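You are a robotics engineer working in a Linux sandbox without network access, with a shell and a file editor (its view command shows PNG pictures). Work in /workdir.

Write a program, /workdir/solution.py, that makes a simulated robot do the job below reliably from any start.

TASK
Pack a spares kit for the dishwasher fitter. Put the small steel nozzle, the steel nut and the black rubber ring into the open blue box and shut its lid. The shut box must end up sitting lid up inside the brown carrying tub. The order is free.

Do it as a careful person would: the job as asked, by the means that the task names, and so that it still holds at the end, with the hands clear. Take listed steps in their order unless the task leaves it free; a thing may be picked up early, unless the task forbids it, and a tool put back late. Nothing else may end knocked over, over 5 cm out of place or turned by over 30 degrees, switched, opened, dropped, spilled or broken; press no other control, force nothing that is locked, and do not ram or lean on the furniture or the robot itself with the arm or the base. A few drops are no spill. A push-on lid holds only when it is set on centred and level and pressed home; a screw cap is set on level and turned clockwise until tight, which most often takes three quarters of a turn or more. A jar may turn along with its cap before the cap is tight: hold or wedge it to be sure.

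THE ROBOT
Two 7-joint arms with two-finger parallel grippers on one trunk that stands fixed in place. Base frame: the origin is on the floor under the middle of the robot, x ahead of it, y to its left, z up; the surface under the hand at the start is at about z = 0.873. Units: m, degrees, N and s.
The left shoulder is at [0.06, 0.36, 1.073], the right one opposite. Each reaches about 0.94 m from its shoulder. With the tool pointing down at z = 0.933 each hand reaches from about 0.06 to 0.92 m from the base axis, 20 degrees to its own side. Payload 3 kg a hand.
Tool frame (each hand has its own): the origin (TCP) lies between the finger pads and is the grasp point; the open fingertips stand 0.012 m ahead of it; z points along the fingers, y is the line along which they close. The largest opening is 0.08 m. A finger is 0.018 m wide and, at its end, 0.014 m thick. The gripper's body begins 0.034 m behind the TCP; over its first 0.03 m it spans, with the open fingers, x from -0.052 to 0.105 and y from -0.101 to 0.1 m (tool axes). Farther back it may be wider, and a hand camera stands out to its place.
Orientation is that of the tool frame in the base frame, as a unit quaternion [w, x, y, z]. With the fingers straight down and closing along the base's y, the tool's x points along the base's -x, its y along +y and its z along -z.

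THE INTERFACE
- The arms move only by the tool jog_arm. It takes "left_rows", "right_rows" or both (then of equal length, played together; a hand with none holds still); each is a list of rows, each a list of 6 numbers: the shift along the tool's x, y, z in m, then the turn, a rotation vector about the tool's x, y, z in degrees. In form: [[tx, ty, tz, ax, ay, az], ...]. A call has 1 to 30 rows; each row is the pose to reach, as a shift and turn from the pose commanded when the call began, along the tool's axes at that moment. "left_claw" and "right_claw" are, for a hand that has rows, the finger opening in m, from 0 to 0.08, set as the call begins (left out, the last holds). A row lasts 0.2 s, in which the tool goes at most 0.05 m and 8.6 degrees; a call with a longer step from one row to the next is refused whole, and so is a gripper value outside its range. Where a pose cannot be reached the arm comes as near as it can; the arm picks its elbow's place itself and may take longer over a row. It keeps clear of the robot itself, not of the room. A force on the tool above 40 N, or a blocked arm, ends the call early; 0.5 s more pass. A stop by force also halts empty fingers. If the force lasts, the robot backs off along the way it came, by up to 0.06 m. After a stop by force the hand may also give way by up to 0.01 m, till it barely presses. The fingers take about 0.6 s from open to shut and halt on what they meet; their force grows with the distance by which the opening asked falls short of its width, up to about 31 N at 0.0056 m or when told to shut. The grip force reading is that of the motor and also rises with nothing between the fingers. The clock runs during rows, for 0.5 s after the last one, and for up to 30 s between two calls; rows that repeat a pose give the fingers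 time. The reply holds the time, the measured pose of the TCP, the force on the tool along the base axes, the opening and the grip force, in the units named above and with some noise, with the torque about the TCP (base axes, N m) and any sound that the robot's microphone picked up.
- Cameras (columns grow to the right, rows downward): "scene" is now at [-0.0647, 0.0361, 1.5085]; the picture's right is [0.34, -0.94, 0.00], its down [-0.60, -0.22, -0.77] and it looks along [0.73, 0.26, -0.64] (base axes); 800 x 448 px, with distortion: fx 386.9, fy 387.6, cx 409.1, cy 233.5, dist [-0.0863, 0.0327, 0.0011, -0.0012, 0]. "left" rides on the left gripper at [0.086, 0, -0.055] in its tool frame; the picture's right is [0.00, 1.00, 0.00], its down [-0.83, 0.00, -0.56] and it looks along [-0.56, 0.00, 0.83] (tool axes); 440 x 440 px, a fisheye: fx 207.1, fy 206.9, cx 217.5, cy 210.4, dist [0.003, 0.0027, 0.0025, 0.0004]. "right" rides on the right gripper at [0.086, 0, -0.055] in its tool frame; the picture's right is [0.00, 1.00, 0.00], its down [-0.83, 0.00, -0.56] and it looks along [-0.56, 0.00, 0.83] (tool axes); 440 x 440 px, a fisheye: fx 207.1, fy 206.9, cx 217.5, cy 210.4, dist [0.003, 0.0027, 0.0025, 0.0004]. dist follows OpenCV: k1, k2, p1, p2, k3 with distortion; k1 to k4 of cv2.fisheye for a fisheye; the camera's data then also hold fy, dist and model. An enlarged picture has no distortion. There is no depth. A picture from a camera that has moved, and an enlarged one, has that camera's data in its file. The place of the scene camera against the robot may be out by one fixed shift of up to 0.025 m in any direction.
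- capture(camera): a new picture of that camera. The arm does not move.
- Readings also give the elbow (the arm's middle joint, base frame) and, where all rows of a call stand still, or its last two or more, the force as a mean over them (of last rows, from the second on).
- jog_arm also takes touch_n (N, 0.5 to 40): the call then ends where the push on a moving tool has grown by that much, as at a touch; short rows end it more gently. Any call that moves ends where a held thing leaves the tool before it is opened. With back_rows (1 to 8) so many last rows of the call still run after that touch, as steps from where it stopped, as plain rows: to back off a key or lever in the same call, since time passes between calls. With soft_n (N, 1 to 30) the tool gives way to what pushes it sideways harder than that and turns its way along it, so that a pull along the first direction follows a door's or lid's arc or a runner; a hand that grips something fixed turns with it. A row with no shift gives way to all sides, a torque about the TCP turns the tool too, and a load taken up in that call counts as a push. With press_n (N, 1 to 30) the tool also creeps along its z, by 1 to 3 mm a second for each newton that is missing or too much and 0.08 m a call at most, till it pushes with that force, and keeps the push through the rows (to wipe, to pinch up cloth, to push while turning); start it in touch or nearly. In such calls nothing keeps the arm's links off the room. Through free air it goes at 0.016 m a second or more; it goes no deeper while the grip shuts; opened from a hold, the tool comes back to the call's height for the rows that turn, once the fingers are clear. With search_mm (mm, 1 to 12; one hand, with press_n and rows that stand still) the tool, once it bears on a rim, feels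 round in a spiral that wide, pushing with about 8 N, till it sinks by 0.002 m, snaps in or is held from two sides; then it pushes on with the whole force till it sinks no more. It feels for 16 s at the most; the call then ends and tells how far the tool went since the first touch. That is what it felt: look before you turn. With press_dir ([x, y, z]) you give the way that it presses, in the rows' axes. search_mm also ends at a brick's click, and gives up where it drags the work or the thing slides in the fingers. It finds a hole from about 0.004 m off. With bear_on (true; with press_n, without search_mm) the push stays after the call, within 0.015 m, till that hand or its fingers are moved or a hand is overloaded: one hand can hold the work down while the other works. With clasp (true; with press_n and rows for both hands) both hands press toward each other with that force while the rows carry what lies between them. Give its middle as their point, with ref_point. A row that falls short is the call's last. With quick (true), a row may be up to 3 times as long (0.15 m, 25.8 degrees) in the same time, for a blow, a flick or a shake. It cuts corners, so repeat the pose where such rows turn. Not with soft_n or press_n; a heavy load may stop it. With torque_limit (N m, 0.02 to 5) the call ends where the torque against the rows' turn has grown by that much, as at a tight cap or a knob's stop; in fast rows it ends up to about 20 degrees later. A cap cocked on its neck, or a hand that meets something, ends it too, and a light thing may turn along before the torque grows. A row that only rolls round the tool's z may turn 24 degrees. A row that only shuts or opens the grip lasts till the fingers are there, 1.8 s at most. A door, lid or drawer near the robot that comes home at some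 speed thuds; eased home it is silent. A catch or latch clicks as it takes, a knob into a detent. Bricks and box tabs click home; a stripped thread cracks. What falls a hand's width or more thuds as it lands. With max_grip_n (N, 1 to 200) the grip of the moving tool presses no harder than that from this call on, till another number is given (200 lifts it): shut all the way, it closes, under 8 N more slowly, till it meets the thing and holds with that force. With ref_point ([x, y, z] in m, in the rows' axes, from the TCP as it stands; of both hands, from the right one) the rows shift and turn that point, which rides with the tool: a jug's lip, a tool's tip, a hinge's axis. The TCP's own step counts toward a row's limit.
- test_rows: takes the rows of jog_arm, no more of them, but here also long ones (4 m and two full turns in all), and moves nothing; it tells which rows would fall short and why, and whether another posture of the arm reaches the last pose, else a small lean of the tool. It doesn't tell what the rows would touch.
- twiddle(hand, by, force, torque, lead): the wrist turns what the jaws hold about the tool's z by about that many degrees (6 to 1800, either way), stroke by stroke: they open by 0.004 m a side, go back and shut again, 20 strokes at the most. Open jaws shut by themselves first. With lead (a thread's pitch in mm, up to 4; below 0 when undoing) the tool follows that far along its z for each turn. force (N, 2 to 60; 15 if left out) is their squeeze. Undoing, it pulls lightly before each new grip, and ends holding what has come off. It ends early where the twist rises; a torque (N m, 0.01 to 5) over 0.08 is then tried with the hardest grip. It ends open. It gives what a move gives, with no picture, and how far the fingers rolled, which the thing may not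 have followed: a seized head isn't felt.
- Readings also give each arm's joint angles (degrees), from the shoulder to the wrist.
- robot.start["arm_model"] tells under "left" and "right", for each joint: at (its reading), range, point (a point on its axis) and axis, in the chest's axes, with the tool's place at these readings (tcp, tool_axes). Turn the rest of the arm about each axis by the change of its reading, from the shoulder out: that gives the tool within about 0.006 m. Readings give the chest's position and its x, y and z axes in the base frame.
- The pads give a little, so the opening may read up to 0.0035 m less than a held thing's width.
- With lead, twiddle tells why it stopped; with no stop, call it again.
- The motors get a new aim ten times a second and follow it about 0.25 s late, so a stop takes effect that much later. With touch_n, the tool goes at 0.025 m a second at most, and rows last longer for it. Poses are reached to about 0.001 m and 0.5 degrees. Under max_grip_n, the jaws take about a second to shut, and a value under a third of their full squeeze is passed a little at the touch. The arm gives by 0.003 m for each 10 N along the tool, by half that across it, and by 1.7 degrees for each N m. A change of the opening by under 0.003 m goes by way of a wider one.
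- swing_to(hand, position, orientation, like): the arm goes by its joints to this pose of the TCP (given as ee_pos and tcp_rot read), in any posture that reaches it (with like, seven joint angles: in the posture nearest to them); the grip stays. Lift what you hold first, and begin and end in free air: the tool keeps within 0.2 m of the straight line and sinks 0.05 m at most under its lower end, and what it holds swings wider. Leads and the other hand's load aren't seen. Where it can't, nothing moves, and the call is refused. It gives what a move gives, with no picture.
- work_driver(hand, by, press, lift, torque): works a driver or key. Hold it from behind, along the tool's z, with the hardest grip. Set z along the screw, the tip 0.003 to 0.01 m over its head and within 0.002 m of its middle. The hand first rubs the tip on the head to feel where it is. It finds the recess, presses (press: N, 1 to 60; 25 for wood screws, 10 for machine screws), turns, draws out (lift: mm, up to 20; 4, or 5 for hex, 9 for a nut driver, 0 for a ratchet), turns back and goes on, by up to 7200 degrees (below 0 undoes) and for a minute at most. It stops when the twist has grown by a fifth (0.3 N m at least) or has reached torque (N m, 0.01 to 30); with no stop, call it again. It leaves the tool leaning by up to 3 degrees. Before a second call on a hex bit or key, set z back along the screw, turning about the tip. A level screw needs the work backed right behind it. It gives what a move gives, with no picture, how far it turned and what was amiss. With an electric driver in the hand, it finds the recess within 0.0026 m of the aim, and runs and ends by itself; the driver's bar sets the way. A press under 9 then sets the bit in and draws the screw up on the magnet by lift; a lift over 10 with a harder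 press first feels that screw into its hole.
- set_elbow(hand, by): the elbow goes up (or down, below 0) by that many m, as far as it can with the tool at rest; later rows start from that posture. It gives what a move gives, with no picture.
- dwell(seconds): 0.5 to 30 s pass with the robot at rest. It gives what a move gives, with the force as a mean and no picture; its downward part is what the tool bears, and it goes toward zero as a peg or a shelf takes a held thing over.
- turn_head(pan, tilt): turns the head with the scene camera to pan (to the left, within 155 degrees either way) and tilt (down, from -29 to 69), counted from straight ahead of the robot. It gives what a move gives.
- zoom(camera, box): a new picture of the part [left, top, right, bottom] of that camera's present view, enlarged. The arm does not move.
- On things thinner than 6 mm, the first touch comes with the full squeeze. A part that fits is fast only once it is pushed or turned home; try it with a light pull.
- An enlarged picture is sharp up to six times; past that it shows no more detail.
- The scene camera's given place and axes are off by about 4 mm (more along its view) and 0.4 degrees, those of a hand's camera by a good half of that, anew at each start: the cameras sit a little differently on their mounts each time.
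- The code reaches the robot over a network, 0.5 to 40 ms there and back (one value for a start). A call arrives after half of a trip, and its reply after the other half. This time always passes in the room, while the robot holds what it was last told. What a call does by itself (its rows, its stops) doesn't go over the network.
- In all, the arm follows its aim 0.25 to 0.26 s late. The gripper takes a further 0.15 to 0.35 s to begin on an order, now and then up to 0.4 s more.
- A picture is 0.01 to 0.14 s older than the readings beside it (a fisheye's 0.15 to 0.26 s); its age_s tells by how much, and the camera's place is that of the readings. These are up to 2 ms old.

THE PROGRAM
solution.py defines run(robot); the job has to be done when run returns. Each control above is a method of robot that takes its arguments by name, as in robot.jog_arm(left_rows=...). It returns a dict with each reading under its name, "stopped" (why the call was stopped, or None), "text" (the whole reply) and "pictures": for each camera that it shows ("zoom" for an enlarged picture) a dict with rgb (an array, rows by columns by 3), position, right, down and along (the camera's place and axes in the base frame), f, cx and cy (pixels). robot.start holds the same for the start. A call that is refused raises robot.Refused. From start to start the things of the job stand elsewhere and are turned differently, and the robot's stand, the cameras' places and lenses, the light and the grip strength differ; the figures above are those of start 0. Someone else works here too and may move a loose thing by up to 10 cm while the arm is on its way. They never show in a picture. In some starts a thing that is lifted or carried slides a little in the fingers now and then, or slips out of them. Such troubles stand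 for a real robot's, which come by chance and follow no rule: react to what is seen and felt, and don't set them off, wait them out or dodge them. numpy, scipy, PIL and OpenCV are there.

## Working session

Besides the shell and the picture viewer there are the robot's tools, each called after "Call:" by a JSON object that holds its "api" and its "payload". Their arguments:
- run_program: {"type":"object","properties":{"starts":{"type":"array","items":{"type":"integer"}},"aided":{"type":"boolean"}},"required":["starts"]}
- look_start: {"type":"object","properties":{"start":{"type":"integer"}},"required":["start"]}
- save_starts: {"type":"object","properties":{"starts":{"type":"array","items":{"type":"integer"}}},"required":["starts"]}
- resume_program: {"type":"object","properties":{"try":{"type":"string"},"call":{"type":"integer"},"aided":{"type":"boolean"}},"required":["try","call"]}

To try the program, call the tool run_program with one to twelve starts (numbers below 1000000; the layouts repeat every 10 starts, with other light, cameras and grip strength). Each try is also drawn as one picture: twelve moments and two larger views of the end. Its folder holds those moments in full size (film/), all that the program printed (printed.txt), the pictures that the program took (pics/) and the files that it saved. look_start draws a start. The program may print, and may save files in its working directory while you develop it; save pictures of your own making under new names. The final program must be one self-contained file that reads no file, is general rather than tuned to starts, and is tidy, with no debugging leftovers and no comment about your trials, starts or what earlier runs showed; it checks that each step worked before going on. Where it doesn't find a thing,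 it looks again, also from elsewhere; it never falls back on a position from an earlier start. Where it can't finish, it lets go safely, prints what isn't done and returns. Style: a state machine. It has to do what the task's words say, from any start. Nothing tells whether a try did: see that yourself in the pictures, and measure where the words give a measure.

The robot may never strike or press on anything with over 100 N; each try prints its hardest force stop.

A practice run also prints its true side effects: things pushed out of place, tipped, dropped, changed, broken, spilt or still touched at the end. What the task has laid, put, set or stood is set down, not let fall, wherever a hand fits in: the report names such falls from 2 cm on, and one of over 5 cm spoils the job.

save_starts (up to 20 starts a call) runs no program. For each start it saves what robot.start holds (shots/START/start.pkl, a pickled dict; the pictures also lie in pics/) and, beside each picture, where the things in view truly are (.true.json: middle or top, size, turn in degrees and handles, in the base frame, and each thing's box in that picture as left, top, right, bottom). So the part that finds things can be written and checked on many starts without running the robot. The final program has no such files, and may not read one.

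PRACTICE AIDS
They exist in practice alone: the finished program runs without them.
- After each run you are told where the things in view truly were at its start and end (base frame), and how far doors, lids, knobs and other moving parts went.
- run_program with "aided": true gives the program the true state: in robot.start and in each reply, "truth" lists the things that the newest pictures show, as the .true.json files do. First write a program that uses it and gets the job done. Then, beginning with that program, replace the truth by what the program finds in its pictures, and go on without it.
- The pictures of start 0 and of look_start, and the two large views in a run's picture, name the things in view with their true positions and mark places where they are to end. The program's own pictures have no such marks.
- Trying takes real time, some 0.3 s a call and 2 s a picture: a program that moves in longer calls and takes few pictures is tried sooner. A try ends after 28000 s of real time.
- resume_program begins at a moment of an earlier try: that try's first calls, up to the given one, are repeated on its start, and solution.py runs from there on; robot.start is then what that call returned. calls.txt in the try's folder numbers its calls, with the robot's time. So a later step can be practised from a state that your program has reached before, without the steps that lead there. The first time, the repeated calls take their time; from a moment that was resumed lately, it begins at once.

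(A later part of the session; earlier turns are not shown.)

```bash
cd /workdir; cat dev/p4_job.py
```

```text
# ---------------------------------------------------------------------------------------------
# Moving the arms
# ---------------------------------------------------------------------------------------------

ROWS_PER_CALL = 30
FULL_GRIP, RIB_GRIP, RING_GRIP = 200, 10, 1  # N; a harder squeeze folds the rubber ring


class Setback(Exception):
    """A step of the job didn't work."""


class Impasse(Setback):
    """No free way was found for the next step."""


class Slip(Setback):
    """The held thing seems to have left the fingers."""


class Arms:
    """The two arms and their cameras, driven by poses in the base frame."""

    def __init__(self, robot):
        self.robot = robot
        self.readings = dict(robot.start)
        self.clicked = False

    def call(self, control, **arguments):
        try:
            reply = getattr(self.robot, control)(**arguments)
        except self.robot.Refused as refusal:
            raise Setback(f"{control} was refused: {refusal}") from refusal
        self.readings.update(reply)
        self.clicked |= "click" in str(reply.get("heard"))
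        return reply

    def pose(self, hand):
        axes = Rotation.from_quat(np.roll(self.readings[hand + "_tcp_rot"], -1)).as_matrix()
        pose = np.r_[self.readings[hand + "_ee_pos"],
                     Rotation.from_matrix(axes @ FINGERS_DOWN).as_euler("ZXY", degrees=True)]
        wound = bearing(hand, pose) + SIDE[hand] * self.readings[hand + "_joint angles"][-1]
        pose[3] = wound + wrap(pose[3] - wound)
        return pose

    def opening(self, hand):
        return self.readings[hand + "_grip_width"]

    def play(self, hand, steps, opening=None, **options):
        """Moves through the poses, one a row. Tells whether a touch that was asked for ended it."""
        if opening is not None:
            options[hand + "_claw"] = float(opening)
        for first in range(0, len(steps), ROWS_PER_CALL):
            poses, now = np.array(steps[first:first + ROWS_PER_CALL]), self.pose(hand)
            axes = tool_axes(now)
            turns = Rotation.from_matrix(axes.T @ tool_axes(poses)).as_rotvec(degrees=True)
            rows = np.hstack([(poses[:, :3] - now[:3]) @ axes, turns]).tolist()
            stopped = self.call("jog_arm", **{hand + "_rows": rows}, **options)["stopped"]
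            if stopped and "as much as was asked" in stopped:
                return True
            if stopped:
                raise (Slip if "left the tool" in stopped else Setback)(stopped)
        return False

    def follow(self, hand, way, opening=None):
        """Moves along the way, more slowly where it is low, and with a pause at each corner."""
        way = [self.pose(hand), *way]
        steps = []
        for a, b in zip(way, way[1:]):
            if not np.allclose(a, b, atol=1e-4):
                steps += [*in_steps([a, b], 0.04 if min(a[2], b[2]) >= FREE_Z else 0.025, 7.0), b]
        self.play(hand, steps + [way[-1]], opening)
        if np.linalg.norm(self.pose(hand)[:3] - way[-1][:3]) > 0.015:
            raise Setback(f"the {hand} hand fell short of its goal")

    def feel(self, hand, goal, step=0.005, force=4.0):
        """Moves slowly toward the goal. Tells whether it touched something on the way."""
        return self.play(hand, [*in_steps([self.pose(hand), goal], step, 3.0), goal], touch_n=force)

    def ease_off(self, hand):
        """Lifts the fingertips off what they bear on, so that the jaws can move freely."""
        self.play(hand, [raised(self.pose(hand), 0.0015)])

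    def raise_elbow(self, hand):
        """Brings back the posture that the model assumes; the elbow drifts as the hand moves about."""
        self.call("set_elbow", hand=hand, by=0.3)

    def set_jaws(self, hand, opening, force=FULL_GRIP):
        """Opens or shuts the jaws. Rubber that gives way between them is taken for a slip, so
        the order is then given again."""
        for _ in range(3):
            with suppress(Slip):
                self.play(hand, [self.pose(hand)] * 5, opening, max_grip_n=force)
                return

    def look(self, hand):
        picture = self.call("capture", camera=hand)["pictures"][hand]
        return View(picture, self.pose(hand), self.opening(hand))

    def look_closer(self, hand, view, middle, half):
        """An enlarged view of a level square that the hand's present view shows."""
        reach = half + PATCH_MARGIN
        pixels = view.pixels(middle + np.array(list(product((-reach, 0, reach), (-reach, 0, reach), [0]))))
        size = min(np.ptp(pixels, axis=0).max(), min(view.shape) - 1)
        corner = np.clip((pixels.min(axis=0) + pixels.max(axis=0) - size) / 2, 0, min(view.shape) - size)
        box = [int(edge) for edge in (*corner, *(corner + size))]
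        picture = self.call("zoom", camera=hand, box=box)["pictures"]["zoom"]
        return View(picture, self.pose(hand), self.opening(hand), view.white)


# ---------------------------------------------------------------------------------------------
# The job
# ---------------------------------------------------------------------------------------------

MOST_SETBACKS, MOST_STEPS, MOST_VIEWPOINTS = 14, 200, 12
TILE_HALF = 0.09
OVERVIEWS = [[("left", 0.56, 0.36), ("left", 0.6, 0.08), ("right", 0.48, -0.16), ("right", 0.6, -0.42)],
             [("right", 0.68, -0.2), ("right", 0.46, -0.52), ("left", 0.46, 0.15), ("left", 0.68, 0.3)]]
SCORE_FROM_AFAR, SCORE_FROM_NEAR = 0.45, 0.36
HELD_WIDTHS = {"box": (0.0015, 0.012), "ring": (0.006, 0.06), "nut": (0.006, 0.037),
               "nozzle": (0.006, 0.037)}


def shift_between(stance, other):
    """How far the ends of a box in one stance lie from those in the other."""
    ends = np.array([[BOX_RIM[0], 0, 0], [-BOX_RIM[0], 0, 0]])
    return np.linalg.norm(to_world(stance, ends) - to_world(other, ends), axis=1).max()


class Job:
    """The state machine. Each state is a method that returns the next state, or None at the end."""

    def __init__(self, robot):
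        self.arms = Arms(robot)
        self.scene = None
        self.hand = "left"  # the one in use; the other waits aside
        self.move = None
        self.holding = False
        self.set_down = set()  # the parts that were set down in the box, as against fallen into it
        self.unseen = set()  # those of them that the last look into the box didn't show
        self.misses = []  # places where a part was thought to be and wasn't
        self.lid_pushed = False  # as against fallen shut
        self.latched = False
        self.setbacks = 0
        self.aim = REST[self.hand]  # the pose that a hand was last sent to
        self.failures = ()

    def run(self):
        state = self.survey
        for _ in range(MOST_STEPS):
            try:
                DEBUG("STATE", state.__name__)
                state = state()
            except Setback as setback:
                print(f"{state.__name__}: {setback}")
                self.setbacks += 4 if isinstance(setback, Impasse) else 1
                if not isinstance(setback, Slip):
                    self.failures += (self.aim,)
                state = self.recover if self.setbacks <= MOST_SETBACKS else None
            if state is None:
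                break
        self.stand_clear()
        self.report()

    # The states

    def survey(self):
        """Finds the counter's edges, the tub, the box and the small things, all anew."""
        views = []
        for viewpoints in OVERVIEWS:
            for hand, x, y in viewpoints:
                self.go(hand, np.array([x, y, 1.24, 0, 0, 0]))
                views.append(self.arms.look(hand))
            tub = find_tub(views)
            found = None if tub is None else find_box(views, tub)
            if found:
                break
        else:
            print("The tub and the box, standing on its base, were not both found.")
            return None
        scene = Scene(find_lip(views), tub, *found, failures=self.failures)
        earlier = self.scene or scene
        if scene.lid:
            self.lid_pushed = self.latched = False
        elif abs(wrap(scene.box[3] - earlier.box[3])) > 90:
            scene = scene.with_box_reversed()
        self.scene = scene
        self.search([scene.box[:3]] + [thing.place for thing in earlier.loose])
        return self.choose

    def choose(self):
        """Decides what is to be done next."""
        scene = self.scene
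        placed, complete = scene.in_tub(scene.box), self.set_down == set(PARTS)
        if not scene.lid:
            if placed and complete and (self.lid_pushed or not plan_lid_lift(scene)):
                return None if self.latched else self.press_lid
            return self.lift_lid
        for part in scene.parts:
            if scene.in_box(part.place):
                self.move = plan_packing(scene, part)
                if self.move:
                    return self.reach
                self.set_down.add(part.kind)
                self.scene = scene.with_packed(part)
                return self.choose
        if placed and not scene.parts:
            return self.push_lid if complete else None
        self.move = self.plan(plan_next_move, "move a part or the box")
        return self.reach

    def reach(self):
        """Brings the open hand over the thing and makes sure of where it is."""
        move, part = self.move, self.move.load.part
        DEBUG("move", move.hand, part.kind if part else "box", move.take, move.leave, part and part.upright)
        empty = Load(part_opening(part) if part else WALL_OPENING)
        self.go(move.hand, backed_off(move.take, STANDOFF), empty)
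        if part:
            seen = self.find_again(part)
            self.scene = self.scene.with_loose(seen)
            take = move.take + np.r_[seen.place - part.place, 0, 0, 0]
            self.move = replace(move, take=take, load=replace(move.load, part=seen))
            rest = self.scene.without(part.kind)
        else:
            take = self.realigned(move.take)
            self.move, rest = replace(move, take=take), self.scene
        DEBUG("shift", take - move.take, clearance(rest, move.hand, take[None], empty))
        if clearance(rest, move.hand, take[None], empty)[0] < -0.004:
            return self.choose
        return self.grip

    def grip(self):
        """Goes down by touch, shuts the jaws and lifts the thing."""
        hand, take, part = self.move.hand, self.move.take, self.move.load.part
        self.arms.follow(hand, [backed_off(take, STANDOFF)])
        if self.arms.feel(hand, backed_off(take, 0.004)):
            raise Setback("the fingers met something on their way down")
        if not part:
            self.arms.feel(hand, take, 0.001)
        elif self.arms.feel(hand, raised(take, -0.005), 0.0007, 2.5) and part.kind != "ring":
            self.arms.ease_off(hand)
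        self.squeeze()
        if not self.holds():
            self.misses.append(take[:3])
            self.release()
            raise Setback("what is between the jaws is not as wide as it should be")
        self.holding = True
        if part:
            self.set_down.discard(part.kind)
            self.scene = self.scene.without(part.kind)
        self.arms.follow(hand, [backed_off(take, STANDOFF)])
        return self.carry

    def carry(self):
        """Takes the thing to just over its new place; for a part, makes sure of the box there."""
        move = self.move
        if not self.holds():
            raise Setback("the thing didn't come up with the hand")
        self.go(move.hand, backed_off(move.leave, STANDOFF), move.load)
        if move.load.part:
            self.move = replace(move, leave=self.realigned(move.leave))
        if not self.holds():
            raise Setback("the thing was lost on the way")
        return self.put_down

    def put_down(self):
        """Lowers the thing until it stands, and lets go."""
        hand, leave, load = self.move.hand, self.move.leave, self.move.load
        self.arms.follow(hand, [backed_off(leave, STANDOFF)])
        self.lower(leave)
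        if not -0.006 < self.arms.pose(hand)[2] - leave[2] < 0.016:
            raise Setback("the thing didn't come to stand at the height of its place")
        if load.part:
            self.set_down.add(load.part.kind)
            self.scene = self.scene.with_packed(replace(load.part, place=leave[:3]))
        else:
            self.scene = replace(self.scene, box=stance_under(leave, load.box_grip))
        self.release()
        if not load.part and self.scene.lacks(set(PARTS) - self.set_down):
            return self.survey
        return self.inspect

    def inspect(self):
        """Looks from above whether the box, its lid, what is in it and the tub are as they should be."""
        scene = self.scene
        floor = to_world(scene.box, list(product(np.linspace(-0.07, 0.07, 5), (-0.035, 0, 0.035), [0.015])))
        viewpoint = plan_viewpoint(replace(scene, lid=LID_OPEN), floor, 1.0, self.hand)
        if not viewpoint:
            raise Setback("the box can't be looked into")
        self.go(*viewpoint[:2])
        view = self.arms.look(self.hand)
        self.check_box(view, 0.04)
        tub = find_tub([view], scene.tub) if scene.in_tub(scene.box) else None
        if tub is not None and shift_between(tub, scene.tub) > 0.03:
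            raise Setback("the tub has been moved")
        if scene.lid and self.set_down:
            sightings = self.sight(view, self.scene.box[:3] + BOX_FLOOR * UP)
            self.scene = replace(self.scene, packed=[])
            for thing in likeliest([(score, thing) for score, thing in sightings
                                    if thing.kind in self.set_down and self.scene.in_box(thing.place)]):
                self.scene = self.scene.with_packed(thing)
            unseen_before, self.unseen = self.unseen, self.scene.lacks(self.set_down)
            if self.unseen - unseen_before:
                raise Setback("a part that was set down is not to be seen in the box")
        return self.choose

    def push_lid(self):
        """Pushes the lid over from behind."""
        hand, way = self.plan(plan_lid_push, "get behind the lid")
        self.go(hand, backed_off(way[0], STANDOFF), Load(0))
        if self.arms.feel(hand, way[0]):
            raise Setback("the fingers met something on their way behind the lid")
        self.lid_pushed, self.arms.clicked = True, False
        self.arms.play(hand, in_steps([self.arms.pose(hand), *way[1:]], 0.01, 3))
        self.arms.follow(hand, [backed_off(way[-1], STANDOFF)])
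        self.scene = replace(self.scene, lid=0.0)
        return self.inspect

    def press_lid(self):
        """Presses the lid home over its catch; harder if no click was heard or it stands high."""
        hand, pose = self.plan(plan_lid_press, "press the lid")
        self.go(hand, backed_off(pose, STANDOFF), Load(0))
        for force in (8, 16, 24):
            self.arms.feel(hand, backed_off(pose, 0.008))
            touched = self.arms.feel(hand, raised(pose, -0.012), 0.001, force)
            self.latched = touched and abs(self.arms.pose(hand)[2] - pose[2] + 0.0015) < 0.003
            DEBUG("press", force, touched, self.arms.pose(hand)[2] - pose[2], self.arms.clicked)
            self.arms.follow(hand, [backed_off(pose, 0.02)])
            if self.latched and self.arms.clicked:
                break
        self.arms.follow(hand, [backed_off(pose, STANDOFF)])
        if not self.latched:
            self.lid_pushed = False
            raise Setback("the lid is not all the way down")
        return self.inspect

    def lift_lid(self):
        """Opens a lid that has fallen shut before its time. The fingers feel for the lid's front,
        which also squares the box up to them."""
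        hand, way = self.plan(plan_lid_lift, "open the lid")
        self.go(hand, backed_off(way[0], STANDOFF), Load(WIDEST_OPENING))
        way = self.realigned(way)
        if self.arms.feel(hand, way[0]):
            raise Setback("the fingers met something on their way to the lid's rib")
        self.arms.feel(hand, way[1] + 0.4 * (way[1] - way[0]), 0.002)
        shift = (self.arms.pose(hand) - way[1]) * [1, 1, 0, 0, 0, 0]
        self.scene = replace(self.scene, box=self.scene.box + shift[:4])
        self.arms.set_jaws(hand, 0, RIB_GRIP)
        if abs(self.arms.opening(hand) - RIB_LENGTH) > 0.004:
            self.arms.set_jaws(hand, WIDEST_OPENING)
            self.arms.feel(hand, way[0])
            self.scene = self.scene.with_box_reversed()
            raise Setback("the lid's rib is not on this side of the box")
        try:
            self.arms.play(hand, in_steps(way[1:] + shift, 0.008, 3))
        finally:
            self.arms.set_jaws(hand, WIDEST_OPENING)
        self.arms.follow(hand, [backed_off(self.arms.pose(hand), STANDOFF)])
        self.scene = replace(self.scene, lid=LID_OPEN)
        return self.survey if self.scene.lacks(set(PARTS) - self.set_down) else self.inspect

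    def recover(self):
        """After a setback: sets down what the hand still holds, draws back and starts over."""
        self.put_back()
        self.withdraw()
        return self.survey

    # Looking

    def search(self, likely):
        """Looks over the counter, the box and the tub until all the small things are found or
        nothing is left to see. It begins round the likely places."""
        bare = self.scene
        wanted = set(SIZES) if bare.lid else set(SIZES) - self.set_down
        spots = np.array(list(product(bare.lip_x + np.arange(0.02, LIP_TO_RAIL, 0.02),
                                      np.arange(-0.74, 0.7, 0.02), [COUNTER_Z + 0.015])))
        weights = sum(1 / (0.06 + np.sum((spots - place) ** 2, axis=1)) for place in likely)
        weights[bare.in_tub(spots)] /= 1 if bare.in_tub(bare.box) else 5
        sightings = []
        for _ in range(MOST_VIEWPOINTS):
            viewpoint = plan_viewpoint(bare, spots, weights, self.hand)
            if not viewpoint:
                return
            hand, pose, shown = viewpoint
            self.go(hand, pose)
            view = self.arms.look(hand)
            seen = np.zeros(len(spots), bool)
            for middle, inside in plan_tiles(spots[shown], weights[shown], TILE_HALF):
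                sightings += self.sight(view, np.r_[middle[:2], COUNTER_Z])
                self.scene = bare
                for thing in likeliest([each for each in sightings if each[1].kind in wanted]):
                    packed = thing.kind in self.set_down and bare.in_box(thing.place)
                    self.scene = self.scene.with_packed(thing) if packed else self.scene.with_loose(thing)
                if not self.scene.lacks(wanted) and not any(map(self.is_doubtful, self.scene.parts)):
                    return
                seen[np.flatnonzero(shown)[inside]] = True
            spots, weights = spots[~seen], weights[~seen]

    def sight(self, view, middle):
        """What an enlarged part of the view shows, as pairs of score and thing. Each miss at a
        place halves the scores there, and the third rules it out."""
        closer = self.arms.look_closer(self.hand, view, middle, TILE_HALF)
        sightings = (sight_upright(closer, self.scene, middle, TILE_HALF, SCORE_FROM_AFAR)
                     + sight_fallen(closer, self.scene, middle, TILE_HALF))
        DEBUG("tile", middle, *[x for s, t in sightings for x in (t.kind + "~" * (not t.upright), s, t.place[:2])])
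        return [(score / 2 ** self.misses_at(thing), thing) for score, thing in sightings
                if 0 < thing.place[0] - self.scene.lip_x < LIP_TO_RAIL and self.misses_at(thing) < 3]

    def misses_at(self, thing):
        return sum(np.linalg.norm((thing.place - place)[:2]) < 0.012 for place in self.misses)

    def is_doubtful(self, part):
        """Whether it is worth looking on for something more like the part."""
        return self.misses_at(part) > 0 or not (part.upright or self.setbacks)

    def find_again(self, part):
        """The part as it is seen from just above it. From there the counter mirrors the white
        hand, which hides a fallen part; one that only shows from afar is taken as it showed."""
        if not part.upright:
            return part
        closer = self.arms.look_closer(self.hand, self.arms.look(self.hand), part.place, 0.02)
        sightings = sight_upright(closer, self.scene, part.place, 0.02, SCORE_FROM_NEAR)
        DEBUG("near", *[x for s, t in sightings for x in (t.kind, s, t.place[:2])])
        for thing in likeliest(sightings):
            if thing.kind == part.kind:
                return thing
        if self.misses_at(part):
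            return part
        self.misses.append(part.place)
        raise Setback(f"the {part.kind} is no longer where it was seen")

    def check_box(self, view, leeway):
        """Makes sure that the box and its lid are about as they should be, and notes just where."""
        scene = self.scene
        found = find_box([view], scene.tub, scene.box, [scene.lid])
        if not found or shift_between(found[0], scene.box) > leeway:
            raise Setback("the box or its lid is not where it should be")
        self.scene = replace(scene, box=found[0])

    def realigned(self, poses):
        """Poses that were planned against the box, corrected by a look at it from the hand."""
        local = pose_against(self.scene.box, poses)
        self.check_box(self.arms.look(self.hand), 0.02)
        return pose_at(self.scene.box, local)

    # Handling

    def plan(self, planner, purpose):
        """What the planner finds, using up some of the safety margins only if it has to."""
        for slack in (0.0, 0.006):
            self.scene = replace(self.scene, slack=slack)
            found = planner(self.scene)
            if found:
                return found
        raise Impasse(f"no free way was found to {purpose}")

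    def go(self, hand, goal, load=None):
        """Brings a hand to the goal on a free way, once the other one is out of the way."""
        other = OTHER[hand]
        if np.linalg.norm(self.arms.pose(other)[:3] - REST[other][:3]) > 0.03:
            self.travel(other, REST[other])
            self.arms.raise_elbow(other)
        self.hand, self.aim = hand, goal
        self.travel(hand, goal, load)

    def travel(self, hand, goal, load=None):
        """Brings a hand to the goal. It comes down by touch, in case something has been moved."""
        start = self.arms.pose(hand)
        opening = None if self.holding or not load else load.opening
        load = load or Load(self.arms.opening(hand))
        way = route(self.scene, hand, start, goal, load)
        if way is None:
            legs = [route(self.scene, hand, *leg, load) for leg in ((start, REST[hand]), (REST[hand], goal))]
            if self.holding or not all(legs):
                raise Setback(f"no free way was found for the {hand} hand")
            way = legs[0] + legs[1]
        descent = goal[2] < min(way[-2][2], FREE_Z)
        self.arms.follow(hand, way[1:-1] if descent else way[1:], opening)
        if descent and self.arms.feel(hand, goal):
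            raise Setback("something is in the way down")

    def squeeze(self):
        self.arms.set_jaws(self.hand, 0, RING_GRIP if self.move.load.kind == "ring" else FULL_GRIP)

    def holds(self):
        """Whether what is between the jaws is about as wide as the thing that is being moved."""
        least, most = HELD_WIDTHS[self.move.load.kind]
        return least < self.arms.opening(self.hand) < most

    def lower(self, pose):
        """Lowers the held thing by touch to about the pose. The box is settled on its whole base,
        so that no jolt tips its lid; the ring is not pressed down, or it may fold round a finger."""
        hand, kind = self.hand, self.move.load.kind
        if self.arms.feel(hand, backed_off(pose, 0.008), 0.004):
            return
        touched = self.arms.feel(hand, backed_off(pose, 0.001 if kind == "ring" else -0.008), 0.001)
        if touched and kind == "box":
            self.arms.feel(hand, backed_off(pose, -0.002), 0.001, 8)

    def release(self):
        """Opens the jaws and draws the hand back."""
        load = self.move.load
        opening = min(max(load.opening + (0.006 if load.part else 0), self.arms.opening(self.hand) + 0.006),
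                      WIDEST_OPENING)
        if load.part:
            self.arms.ease_off(self.hand)
        self.arms.set_jaws(self.hand, opening)
        if self.arms.opening(self.hand) < opening - 0.004:
            self.arms.set_jaws(self.hand, opening)
        self.holding = False
        self.arms.follow(self.hand, [backed_off(self.arms.pose(self.hand), STANDOFF)])

    def put_back(self):
        """Sets a held thing down where it was taken, or failing that right under the hand."""
        if not self.still_holding():
            return
        place = self.move.take
        try:
            self.arms.feel(self.hand, backed_off(self.arms.pose(self.hand), STANDOFF / 2))
            self.travel(self.hand, backed_off(place, STANDOFF), self.move.load)
        except Setback:
            if not self.still_holding():
                return
            place = raised(self.arms.pose(self.hand), place[2] - self.arms.pose(self.hand)[2])
        self.lower(place)
        self.note_load_below()
        self.release()

    def still_holding(self):
        """Squeezes again to tell whether the thing is still in the hand."""
        if self.holding:
            self.squeeze()
            self.holding = self.arms.opening(self.hand) > HELD_WIDTHS[self.move.load.kind][0]
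            if not self.holding:
                self.note_load_below()
        return self.holding

    def note_load_below(self):
        """Notes that the thing that the hand held is now somewhere under it."""
        pose, load = self.arms.pose(self.hand), self.move.load
        if load.part:
            place = np.r_[pose[:2], self.scene.level(pose[:3])]
            self.scene = self.scene.with_loose(replace(load.part, place=place))
        else:
            x, y, _, yaw = stance_under(pose, load.box_grip)
            self.scene = replace(self.scene, box=np.array([x, y, COUNTER_Z, yaw]))

    def withdraw(self):
        """Takes the empty hand up and aside, by touch if the model shows no free way."""
        hand, pose = self.hand, self.arms.pose(self.hand)
        if pose[2] < FREE_Z:
            self.arms.feel(hand, backed_off(pose, STANDOFF))
            try:
                self.travel(hand, REST[hand])
            except Setback:
                pose = self.arms.pose(hand)
                self.arms.feel(hand, raised(pose, FREE_Z + 0.01 - pose[2]), force=10)
        self.arms.set_jaws(hand, WALL_OPENING)

    def stand_clear(self):
        for step in (self.put_back, self.withdraw, lambda: self.go(self.hand, REST[self.hand])):
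            try:
                step()
            except Setback as setback:
                print(f"standing clear: {setback}")

    def report(self):
        inside = self.set_down - {part.kind for part in self.scene.parts} if self.scene else set()
        undone = [f"the {kind} is not in the box" for kind in PARTS if kind not in inside]
        if self.scene is None or not self.scene.in_tub(self.scene.box):
            undone.append("the box is not in the tub")
        if not self.latched:
            undone.append("the lid is not pressed shut")
        for kind in self.unseen & inside:
            print(f"The {kind} was set down in the box, but couldn't be made out there afterwards.")
        print("Not done: " + "; ".join(undone) + "." if undone else "The kit is packed, shut and in the tub.")


def run(robot):
    Job(robot).run()
```

```bash
cd /workdir; cat dev/p1_model.py
```

```text
"""Pack a nozzle, a nut and a rubber ring into the blue box, stand it in the brown tub and shut it.

The shut box is wider than the jaws open, so the box travels open, held by one wall, and its lid
is shut in the tub. The file holds, in this order: a model of the things and the arms, a planner on
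that model, the finding of things in the hand cameras' pictures, the arms' moves, and the state
machine that does the job.

A pose of a hand is [x, y, z, yaw, roll, pitch] (m, degrees); all angles zero is fingers down,
closing along the base's y. A stance of the box or the tub is [x, y, z of its foot, yaw], with the
long side along its own x and the box's hinge toward its own +y.
"""
from contextlib import suppress
from dataclasses import dataclass, field, replace
from itertools import islice, product

import cv2
import numpy as np
from scipy import ndimage, optimize
from scipy.spatial.transform import Rotation

# ---------------------------------------------------------------------------------------------
# The things and the arms
# ---------------------------------------------------------------------------------------------

COUNTER_Z = 0.873
LIP_HEIGHT, LIP_WIDTH, LIP_TO_RAIL = 0.014, 0.036, 0.463  # the raised edges, front and back
HOUSING_Y = 0.66  # the dishwasher's housing stands beyond this, at the counter's left end
TUB_RIM, TUB_HEIGHT, TUB_FLOOR = (0.25, 0.17, 0.04), 0.13, 0.005  # rim: half sides, corner radius
TUB_FLANGE, TUB_TAPER = 0.018, 0.17
BOX_RIM, BOX_HEIGHT, BOX_FLOOR = (0.105, 0.069, 0.025), 0.043, 0.004
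BOX_WALL, BOX_TAPER = 0.003, 0.14
HINGE_Y, HINGE_Z = 0.071, 0.044
LID_LENGTH, LID_DEPTH, LID_OPEN = 0.14, 0.023, 105.0
RIB, RIB_LENGTH = np.array([0, -0.0725, 0.05]), 0.07  # along the front of the shut lid
SHUT_HEIGHT = 0.075  # of the latched box, where the fingers meet its lid
PARTS = ("ring", "nut", "nozzle")
SIZES = {"ring": (0.026, 0.009), "nut": (0.015, 0.017), "nozzle": (0.012, 0.024),
         "foot": (0.022, 0.043)}  # radius and height; the levelling foot is not in the kit
FALLEN_SIZE = (0.017, 0.028)  # of the nut or the nozzle, however it lies

SIDE, OTHER = {"left": 1, "right": -1}, {"left": "right", "right": "left"}
SHOULDER = {"left": np.array([0.06, 0.36, 1.073]), "right": np.array([0.06, -0.36, 1.073])}
UPPER_ARM, FOREARM, FOREARM_KINK = 0.3266, 0.3928, np.radians(12.1)
WRIST_OFFSET, TOOL_LENGTH, FINGERTIP = 0.088, 0.207, 0.012
WRIST_REACH = (0.235, 0.711)  # nearer a joint's limit the arm swings its elbow out of the model
LAST_JOINT_RANGE = (-178.0, 88.0)
UP = np.array([0.0, 0.0, 1.0])
FINGERS_DOWN = np.diag([-1.0, 1.0, -1.0])
CAMERA_PLACE, CAMERA_AXIS = np.array([0.086, 0, -0.055]), np.array([-0.56, 0, 0.83])  # tool frame

# Spheres [x, y, z, radius] in the tool frame. The radii include a safety margin.
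FINGER_SPHERES = np.array([[-0.003, 0.007, 0.005, 0.011], [0.003, 0.007, 0.005, 0.011],
                           [0, 0.008, -0.005, 0.012], [0, 0.016, -0.017, 0.013],
                           [0, 0.018, -0.028, 0.013]])
HAND_SPHERES = np.array(
    [[0, y, -0.058, 0.028] for y in np.linspace(-0.08, 0.08, 9)]
    + [[x, y, -0.046, 0.016] for x in (-0.01, 0.01) for y in (-0.091, 0.091)]
    + [[0, y, -0.087, 0.037] for y in np.linspace(-0.074, 0.074, 6)]
    + [[-0.038, y, z, 0.025] for y in (-0.015, 0.015) for z in (-0.068, -0.095)]
    + [[0.094, 0, -0.067, 0.03], [0.06, 0, -0.09, 0.02], [0, 0, -0.13, 0.056], [0, 0, -0.2, 0.06],
       [0, -0.068, -0.128, 0.04], [0, 0.068, -0.12, 0.036]])


def unit(v):
    return v / (np.linalg.norm(v, axis=-1, keepdims=True) + 1e-12)


def dot(a, b):
    return np.sum(a * b, axis=-1, keepdims=True)


def wrap(degrees):
    return (degrees + 180.0) % 360.0 - 180.0


def tool_axes(poses):
    """The tool's x, y and z axes as the columns of a matrix, for one pose or many."""
    return Rotation.from_euler("ZXY", poses[..., 3:], degrees=True).as_matrix() @ FINGERS_DOWN


def backed_off(poses, distance):
    """The poses drawn back along the fingers."""
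    moved = np.array(poses, float)
    moved[..., :3] -= distance * tool_axes(moved)[..., 2]
    return moved


def raised(poses, height):
    return poses + np.array([0, 0, height, 0, 0, 0])


def bearing(hand, points):
    """The direction from the shoulder to the points, seen from above."""
    offset = points[..., :3] - SHOULDER[hand]
    return np.degrees(np.arctan2(offset[..., 1], offset[..., 0]))


def to_world(stance, points):
    cos, sin = np.cos(np.radians(stance[..., 3])), np.sin(np.radians(stance[..., 3]))
    x, y, z = np.moveaxis(np.asarray(points, float), -1, 0)
    return np.stack([stance[..., 0] + cos * x - sin * y, stance[..., 1] + sin * x + cos * y,
                     stance[..., 2] + z], axis=-1)


def to_local(stance, points):
    cos, sin = np.cos(np.radians(stance[..., 3])), np.sin(np.radians(stance[..., 3]))
    x, y, z = np.moveaxis(points - stance[..., :3], -1, 0)
    return np.stack([cos * x + sin * y, cos * y - sin * x, z], axis=-1)


def pose_at(stance, local_pose):
    """A hand's pose in the base frame, from its pose against the box."""
    angles = local_pose[..., 3:] + stance[..., 3:] * [1, 0, 0]
    return np.concatenate([to_world(stance, local_pose[..., :3]), angles], axis=-1)


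def pose_against(stance, pose):
    """A hand's pose against the box, from its pose in the base frame."""
    angles = pose[..., 3:] - stance[..., 3:] * [1, 0, 0]
    return np.concatenate([to_local(stance, pose[..., :3]), angles], axis=-1)


def stance_under(poses, local_pose):
    """The stance of the box that hands in these poses hold with the given grip."""
    yaw = poses[..., 3:4] - local_pose[..., 3:4]
    offset = to_world(np.concatenate([0 * poses[..., :3], yaw], axis=-1), local_pose[..., :3])
    return np.concatenate([poses[..., :3] - offset, yaw], axis=-1)


def outline(rim, inset, z, spacing):
    """Evenly spaced points round a rounded rectangle, at the height z."""
    half_x, half_y, radius = rim
    angle = np.radians([90 * corner + a for corner in range(4) for a in range(0, 91, 15)])
    centre = np.repeat([[1, 1], [-1, 1], [-1, -1], [1, -1]], 7, axis=0) * [half_x - radius,
                                                                           half_y - radius]
    path = centre + (radius - inset) * np.column_stack([np.cos(angle), np.sin(angle)])
    path = np.vstack([path, path[0]])
    run = np.r_[0, np.cumsum(np.linalg.norm(np.diff(path, axis=0), axis=1))]
    at = np.linspace(0, run[-1], int(run[-1] / spacing), endpoint=False)
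    return np.column_stack([np.interp(at, run, path[:, 0]), np.interp(at, run, path[:, 1]),
                            np.full(len(at), z)])


def swung(points, angle):
    """Points of the shut lid, in the box's frame, swung open about the hinge."""
    cos, sin = np.cos(np.radians(angle)), np.sin(np.radians(angle))
    x, y, z = np.moveaxis(np.asarray(points, float) - [0, HINGE_Y, HINGE_Z], -1, 0)
    return np.stack([x, HINGE_Y + cos * y + sin * z, HINGE_Z - sin * y + cos * z], axis=-1)


def box_points(lid, spacing):
    """Points along the foot, the rim and the lid's two edges, in the box's frame."""
    body = [outline(BOX_RIM, BOX_TAPER * BOX_HEIGHT, 0, spacing),
            outline(BOX_RIM, 0, BOX_HEIGHT, spacing)]
    cover = [outline(BOX_RIM, 0, HINGE_Z, spacing),
             outline(BOX_RIM, 0.004, HINGE_Z + LID_DEPTH, spacing)]
    return np.vstack(body), swung(np.vstack(cover), lid)


def rim_distance(rim, points):
    """How far the points lie outside a rounded rectangle, seen from above."""
    half_x, half_y, radius = rim
    return corner_distance(np.abs(points[..., 0]) - half_x + radius,
                           np.abs(points[..., 1]) - half_y + radius) - radius


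def corner_distance(a, b):
    """Signed distance from the region where both a and b are below zero."""
    return np.hypot(np.maximum(a, 0), np.maximum(b, 0)) + np.minimum(np.maximum(a, b), 0)


def box_distance(points, lid):
    """Distance from the box's walls and lid, for points in the box's frame."""
    above = points[..., 2] - BOX_HEIGHT
    out = rim_distance(BOX_RIM, points) - BOX_TAPER * np.minimum(above, 0)
    walls = corner_distance(np.maximum(out, -BOX_WALL - out), above)
    shut = swung(points, -lid)
    off_plane = np.abs(shut[..., 2] - HINGE_Z - LID_DEPTH / 2) - LID_DEPTH / 2
    return np.minimum(walls, corner_distance(rim_distance(BOX_RIM, shut) - 0.003, off_plane))


def inside_tub(tub, points):
    """Whether the points lie over the tub's floor."""
    return rim_distance(TUB_RIM, to_local(tub, points[..., :3])) < -TUB_FLANGE - TUB_TAPER * TUB_HEIGHT


def tub_distance(points):
    """Distance from the tub's walls, for points in the tub's frame."""
    above = points[..., 2] - TUB_HEIGHT
    out = rim_distance(TUB_RIM, points)
    return corner_distance(np.maximum(out, TUB_TAPER * np.minimum(above, 0) - TUB_FLANGE - out),
                           above)


@dataclass(eq=False)
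class Thing:
    """A small thing: its kind, the middle of its underside and its size."""
    kind: str
    place: np.ndarray
    radius: float
    height: float
    upright: bool = True

    def distance(self, points):
        offset = points - self.place
        return corner_distance(np.hypot(offset[..., 0], offset[..., 1]) - self.radius,
                               offset[..., 2] - self.height)


@dataclass
class Scene:
    """What is known of the counter. The places of packed things are in the box's frame."""
    lip_x: float
    tub: np.ndarray
    box: np.ndarray
    lid: float = LID_OPEN
    loose: list = field(default_factory=list)
    packed: list = field(default_factory=list)
    slack: float = 0.0  # how much of the safety margins a plan may use up
    failures: tuple = ()  # the poses that a hand had aimed for when something went wrong

    @property
    def parts(self):
        """The parts that are still to be packed."""
        return [thing for thing in self.loose if thing.kind in PARTS]

    def lacks(self, kinds):
        """Those of the kinds whose place isn't known."""
        return set(kinds) - {thing.kind for thing in self.loose + self.packed}

    def without(self, kind):
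        return replace(self, loose=[thing for thing in self.loose if thing.kind != kind],
                       packed=[thing for thing in self.packed if thing.kind != kind])

    def with_loose(self, thing):
        rest = self.without(thing.kind)
        return replace(rest, loose=rest.loose + [thing])

    def with_packed(self, thing):
        rest = self.without(thing.kind)
        place = to_local(self.box, thing.place) * [1, 1, 0] + BOX_FLOOR * UP
        return replace(rest, packed=rest.packed + [replace(thing, place=place)])

    def with_box_reversed(self):
        """The scene with the box turned half round; shut, it looks the same either way."""
        return replace(self, box=np.r_[self.box[:3], wrap(self.box[3] + 180)])

    def in_tub(self, points):
        return inside_tub(self.tub, points)

    def in_box(self, points):
        return rim_distance(BOX_RIM, to_local(self.box, points[..., :3])) < -BOX_WALL

    def level(self, point):
        """The height of the surface under a point."""
        if self.in_box(point):
            return self.box[2] + BOX_FLOOR
        return COUNTER_Z + TUB_FLOOR * self.in_tub(point)

    def distance(self, points):
        """Distance from the tub, the counter's raised edges, the housing and the loose things."""
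        off_counter = np.minimum(points[..., 0] - self.lip_x,
                                 self.lip_x + LIP_TO_RAIL - points[..., 0])
        edges = corner_distance(off_counter, points[..., 2] - COUNTER_Z - LIP_HEIGHT)
        return np.min([tub_distance(to_local(self.tub, points)), edges, HOUSING_Y - points[..., 1],
                       *(thing.distance(points) for thing in self.loose)], axis=0)

    def in_sight(self, eye, points, margin):
        """Whether the lines from the eye to the points pass the box and the tub by the margin."""
        rays = (eye - points) / (eye - points)[:, 2:]
        line = points + np.arange(0.01, 0.2, 1.4 * margin)[:, None, None] * rays
        gaps = np.minimum(tub_distance(to_local(self.tub, line)),
                          box_distance(to_local(self.box, line), self.lid))
        return gaps.min(axis=0) > margin


def arm_posture(hand, poses):
    """The elbow-up posture for each pose: whether it is easy to reach, the wrist, the forearm's
    direction and the axis of the wrist's bend."""
    axes = tool_axes(poses)
    along = axes[:, :, 2]
    head = poses[:, :3] - TOOL_LENGTH * along
    forearm = unit(head - SHOULDER[hand])
    for _ in range(4):
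        outward = unit(forearm - dot(forearm, along) * along)
        wrist = head - WRIST_OFFSET * outward
        reach = np.linalg.norm(wrist - SHOULDER[hand], axis=1, keepdims=True)
        line = (wrist - SHOULDER[hand]) / reach
        cosine = (FOREARM ** 2 + reach ** 2 - UPPER_ARM ** 2) / (2 * FOREARM * reach)
        dip = np.arccos(np.clip(cosine, -1, 1)) + FOREARM_KINK
        forearm = line * np.cos(dip) - unit(UP - dot(UP, line) * line) * np.sin(dip)
    twist = np.degrees(np.arctan2(-dot(outward, axes[:, :, 1]), -dot(outward, axes[:, :, 0])))[:, 0]
    turned = poses[:, 3] - bearing(hand, poses)
    last_joint = SIDE[hand] * (turned + wrap(twist - turned))
    easy = ((WRIST_REACH[0] < reach[:, 0]) & (reach[:, 0] < WRIST_REACH[1])
            & (LAST_JOINT_RANGE[0] < last_joint) & (last_joint < LAST_JOINT_RANGE[1])
            & (dot(forearm, along)[:, 0] < np.cos(np.radians(18))) & (dot(outward, line)[:, 0] > 0))
    return easy, wrist, forearm, SIDE[hand] * np.cross(along, outward)


def arm_spheres(hand, poses, opening):
    """Spheres that cover the fingers (first), the hand and the wrist: centres and radii."""
    finger = FINGER_SPHERES + [0, opening / 2, 0, 0]
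    rigid = np.vstack([finger, finger * [1, -1, 1, 1], HAND_SPHERES])
    centres = poses[:, None, :3] + rigid[:, :3] @ tool_axes(poses).transpose(0, 2, 1)
    _, wrist, forearm, inward = arm_posture(hand, poses)
    links = [wrist, wrist + 0.04 * inward, wrist + 0.08 * inward,
             wrist + 0.08 * inward - 0.08 * forearm, wrist + 0.05 * inward - 0.16 * forearm,
             wrist - 0.22 * forearm]
    return (np.concatenate([centres, np.stack(links, axis=1)], axis=1),
            np.r_[rigid[:, 3], 0.063, 0.063, 0.063, 0.055, 0.065, 0.075])
```

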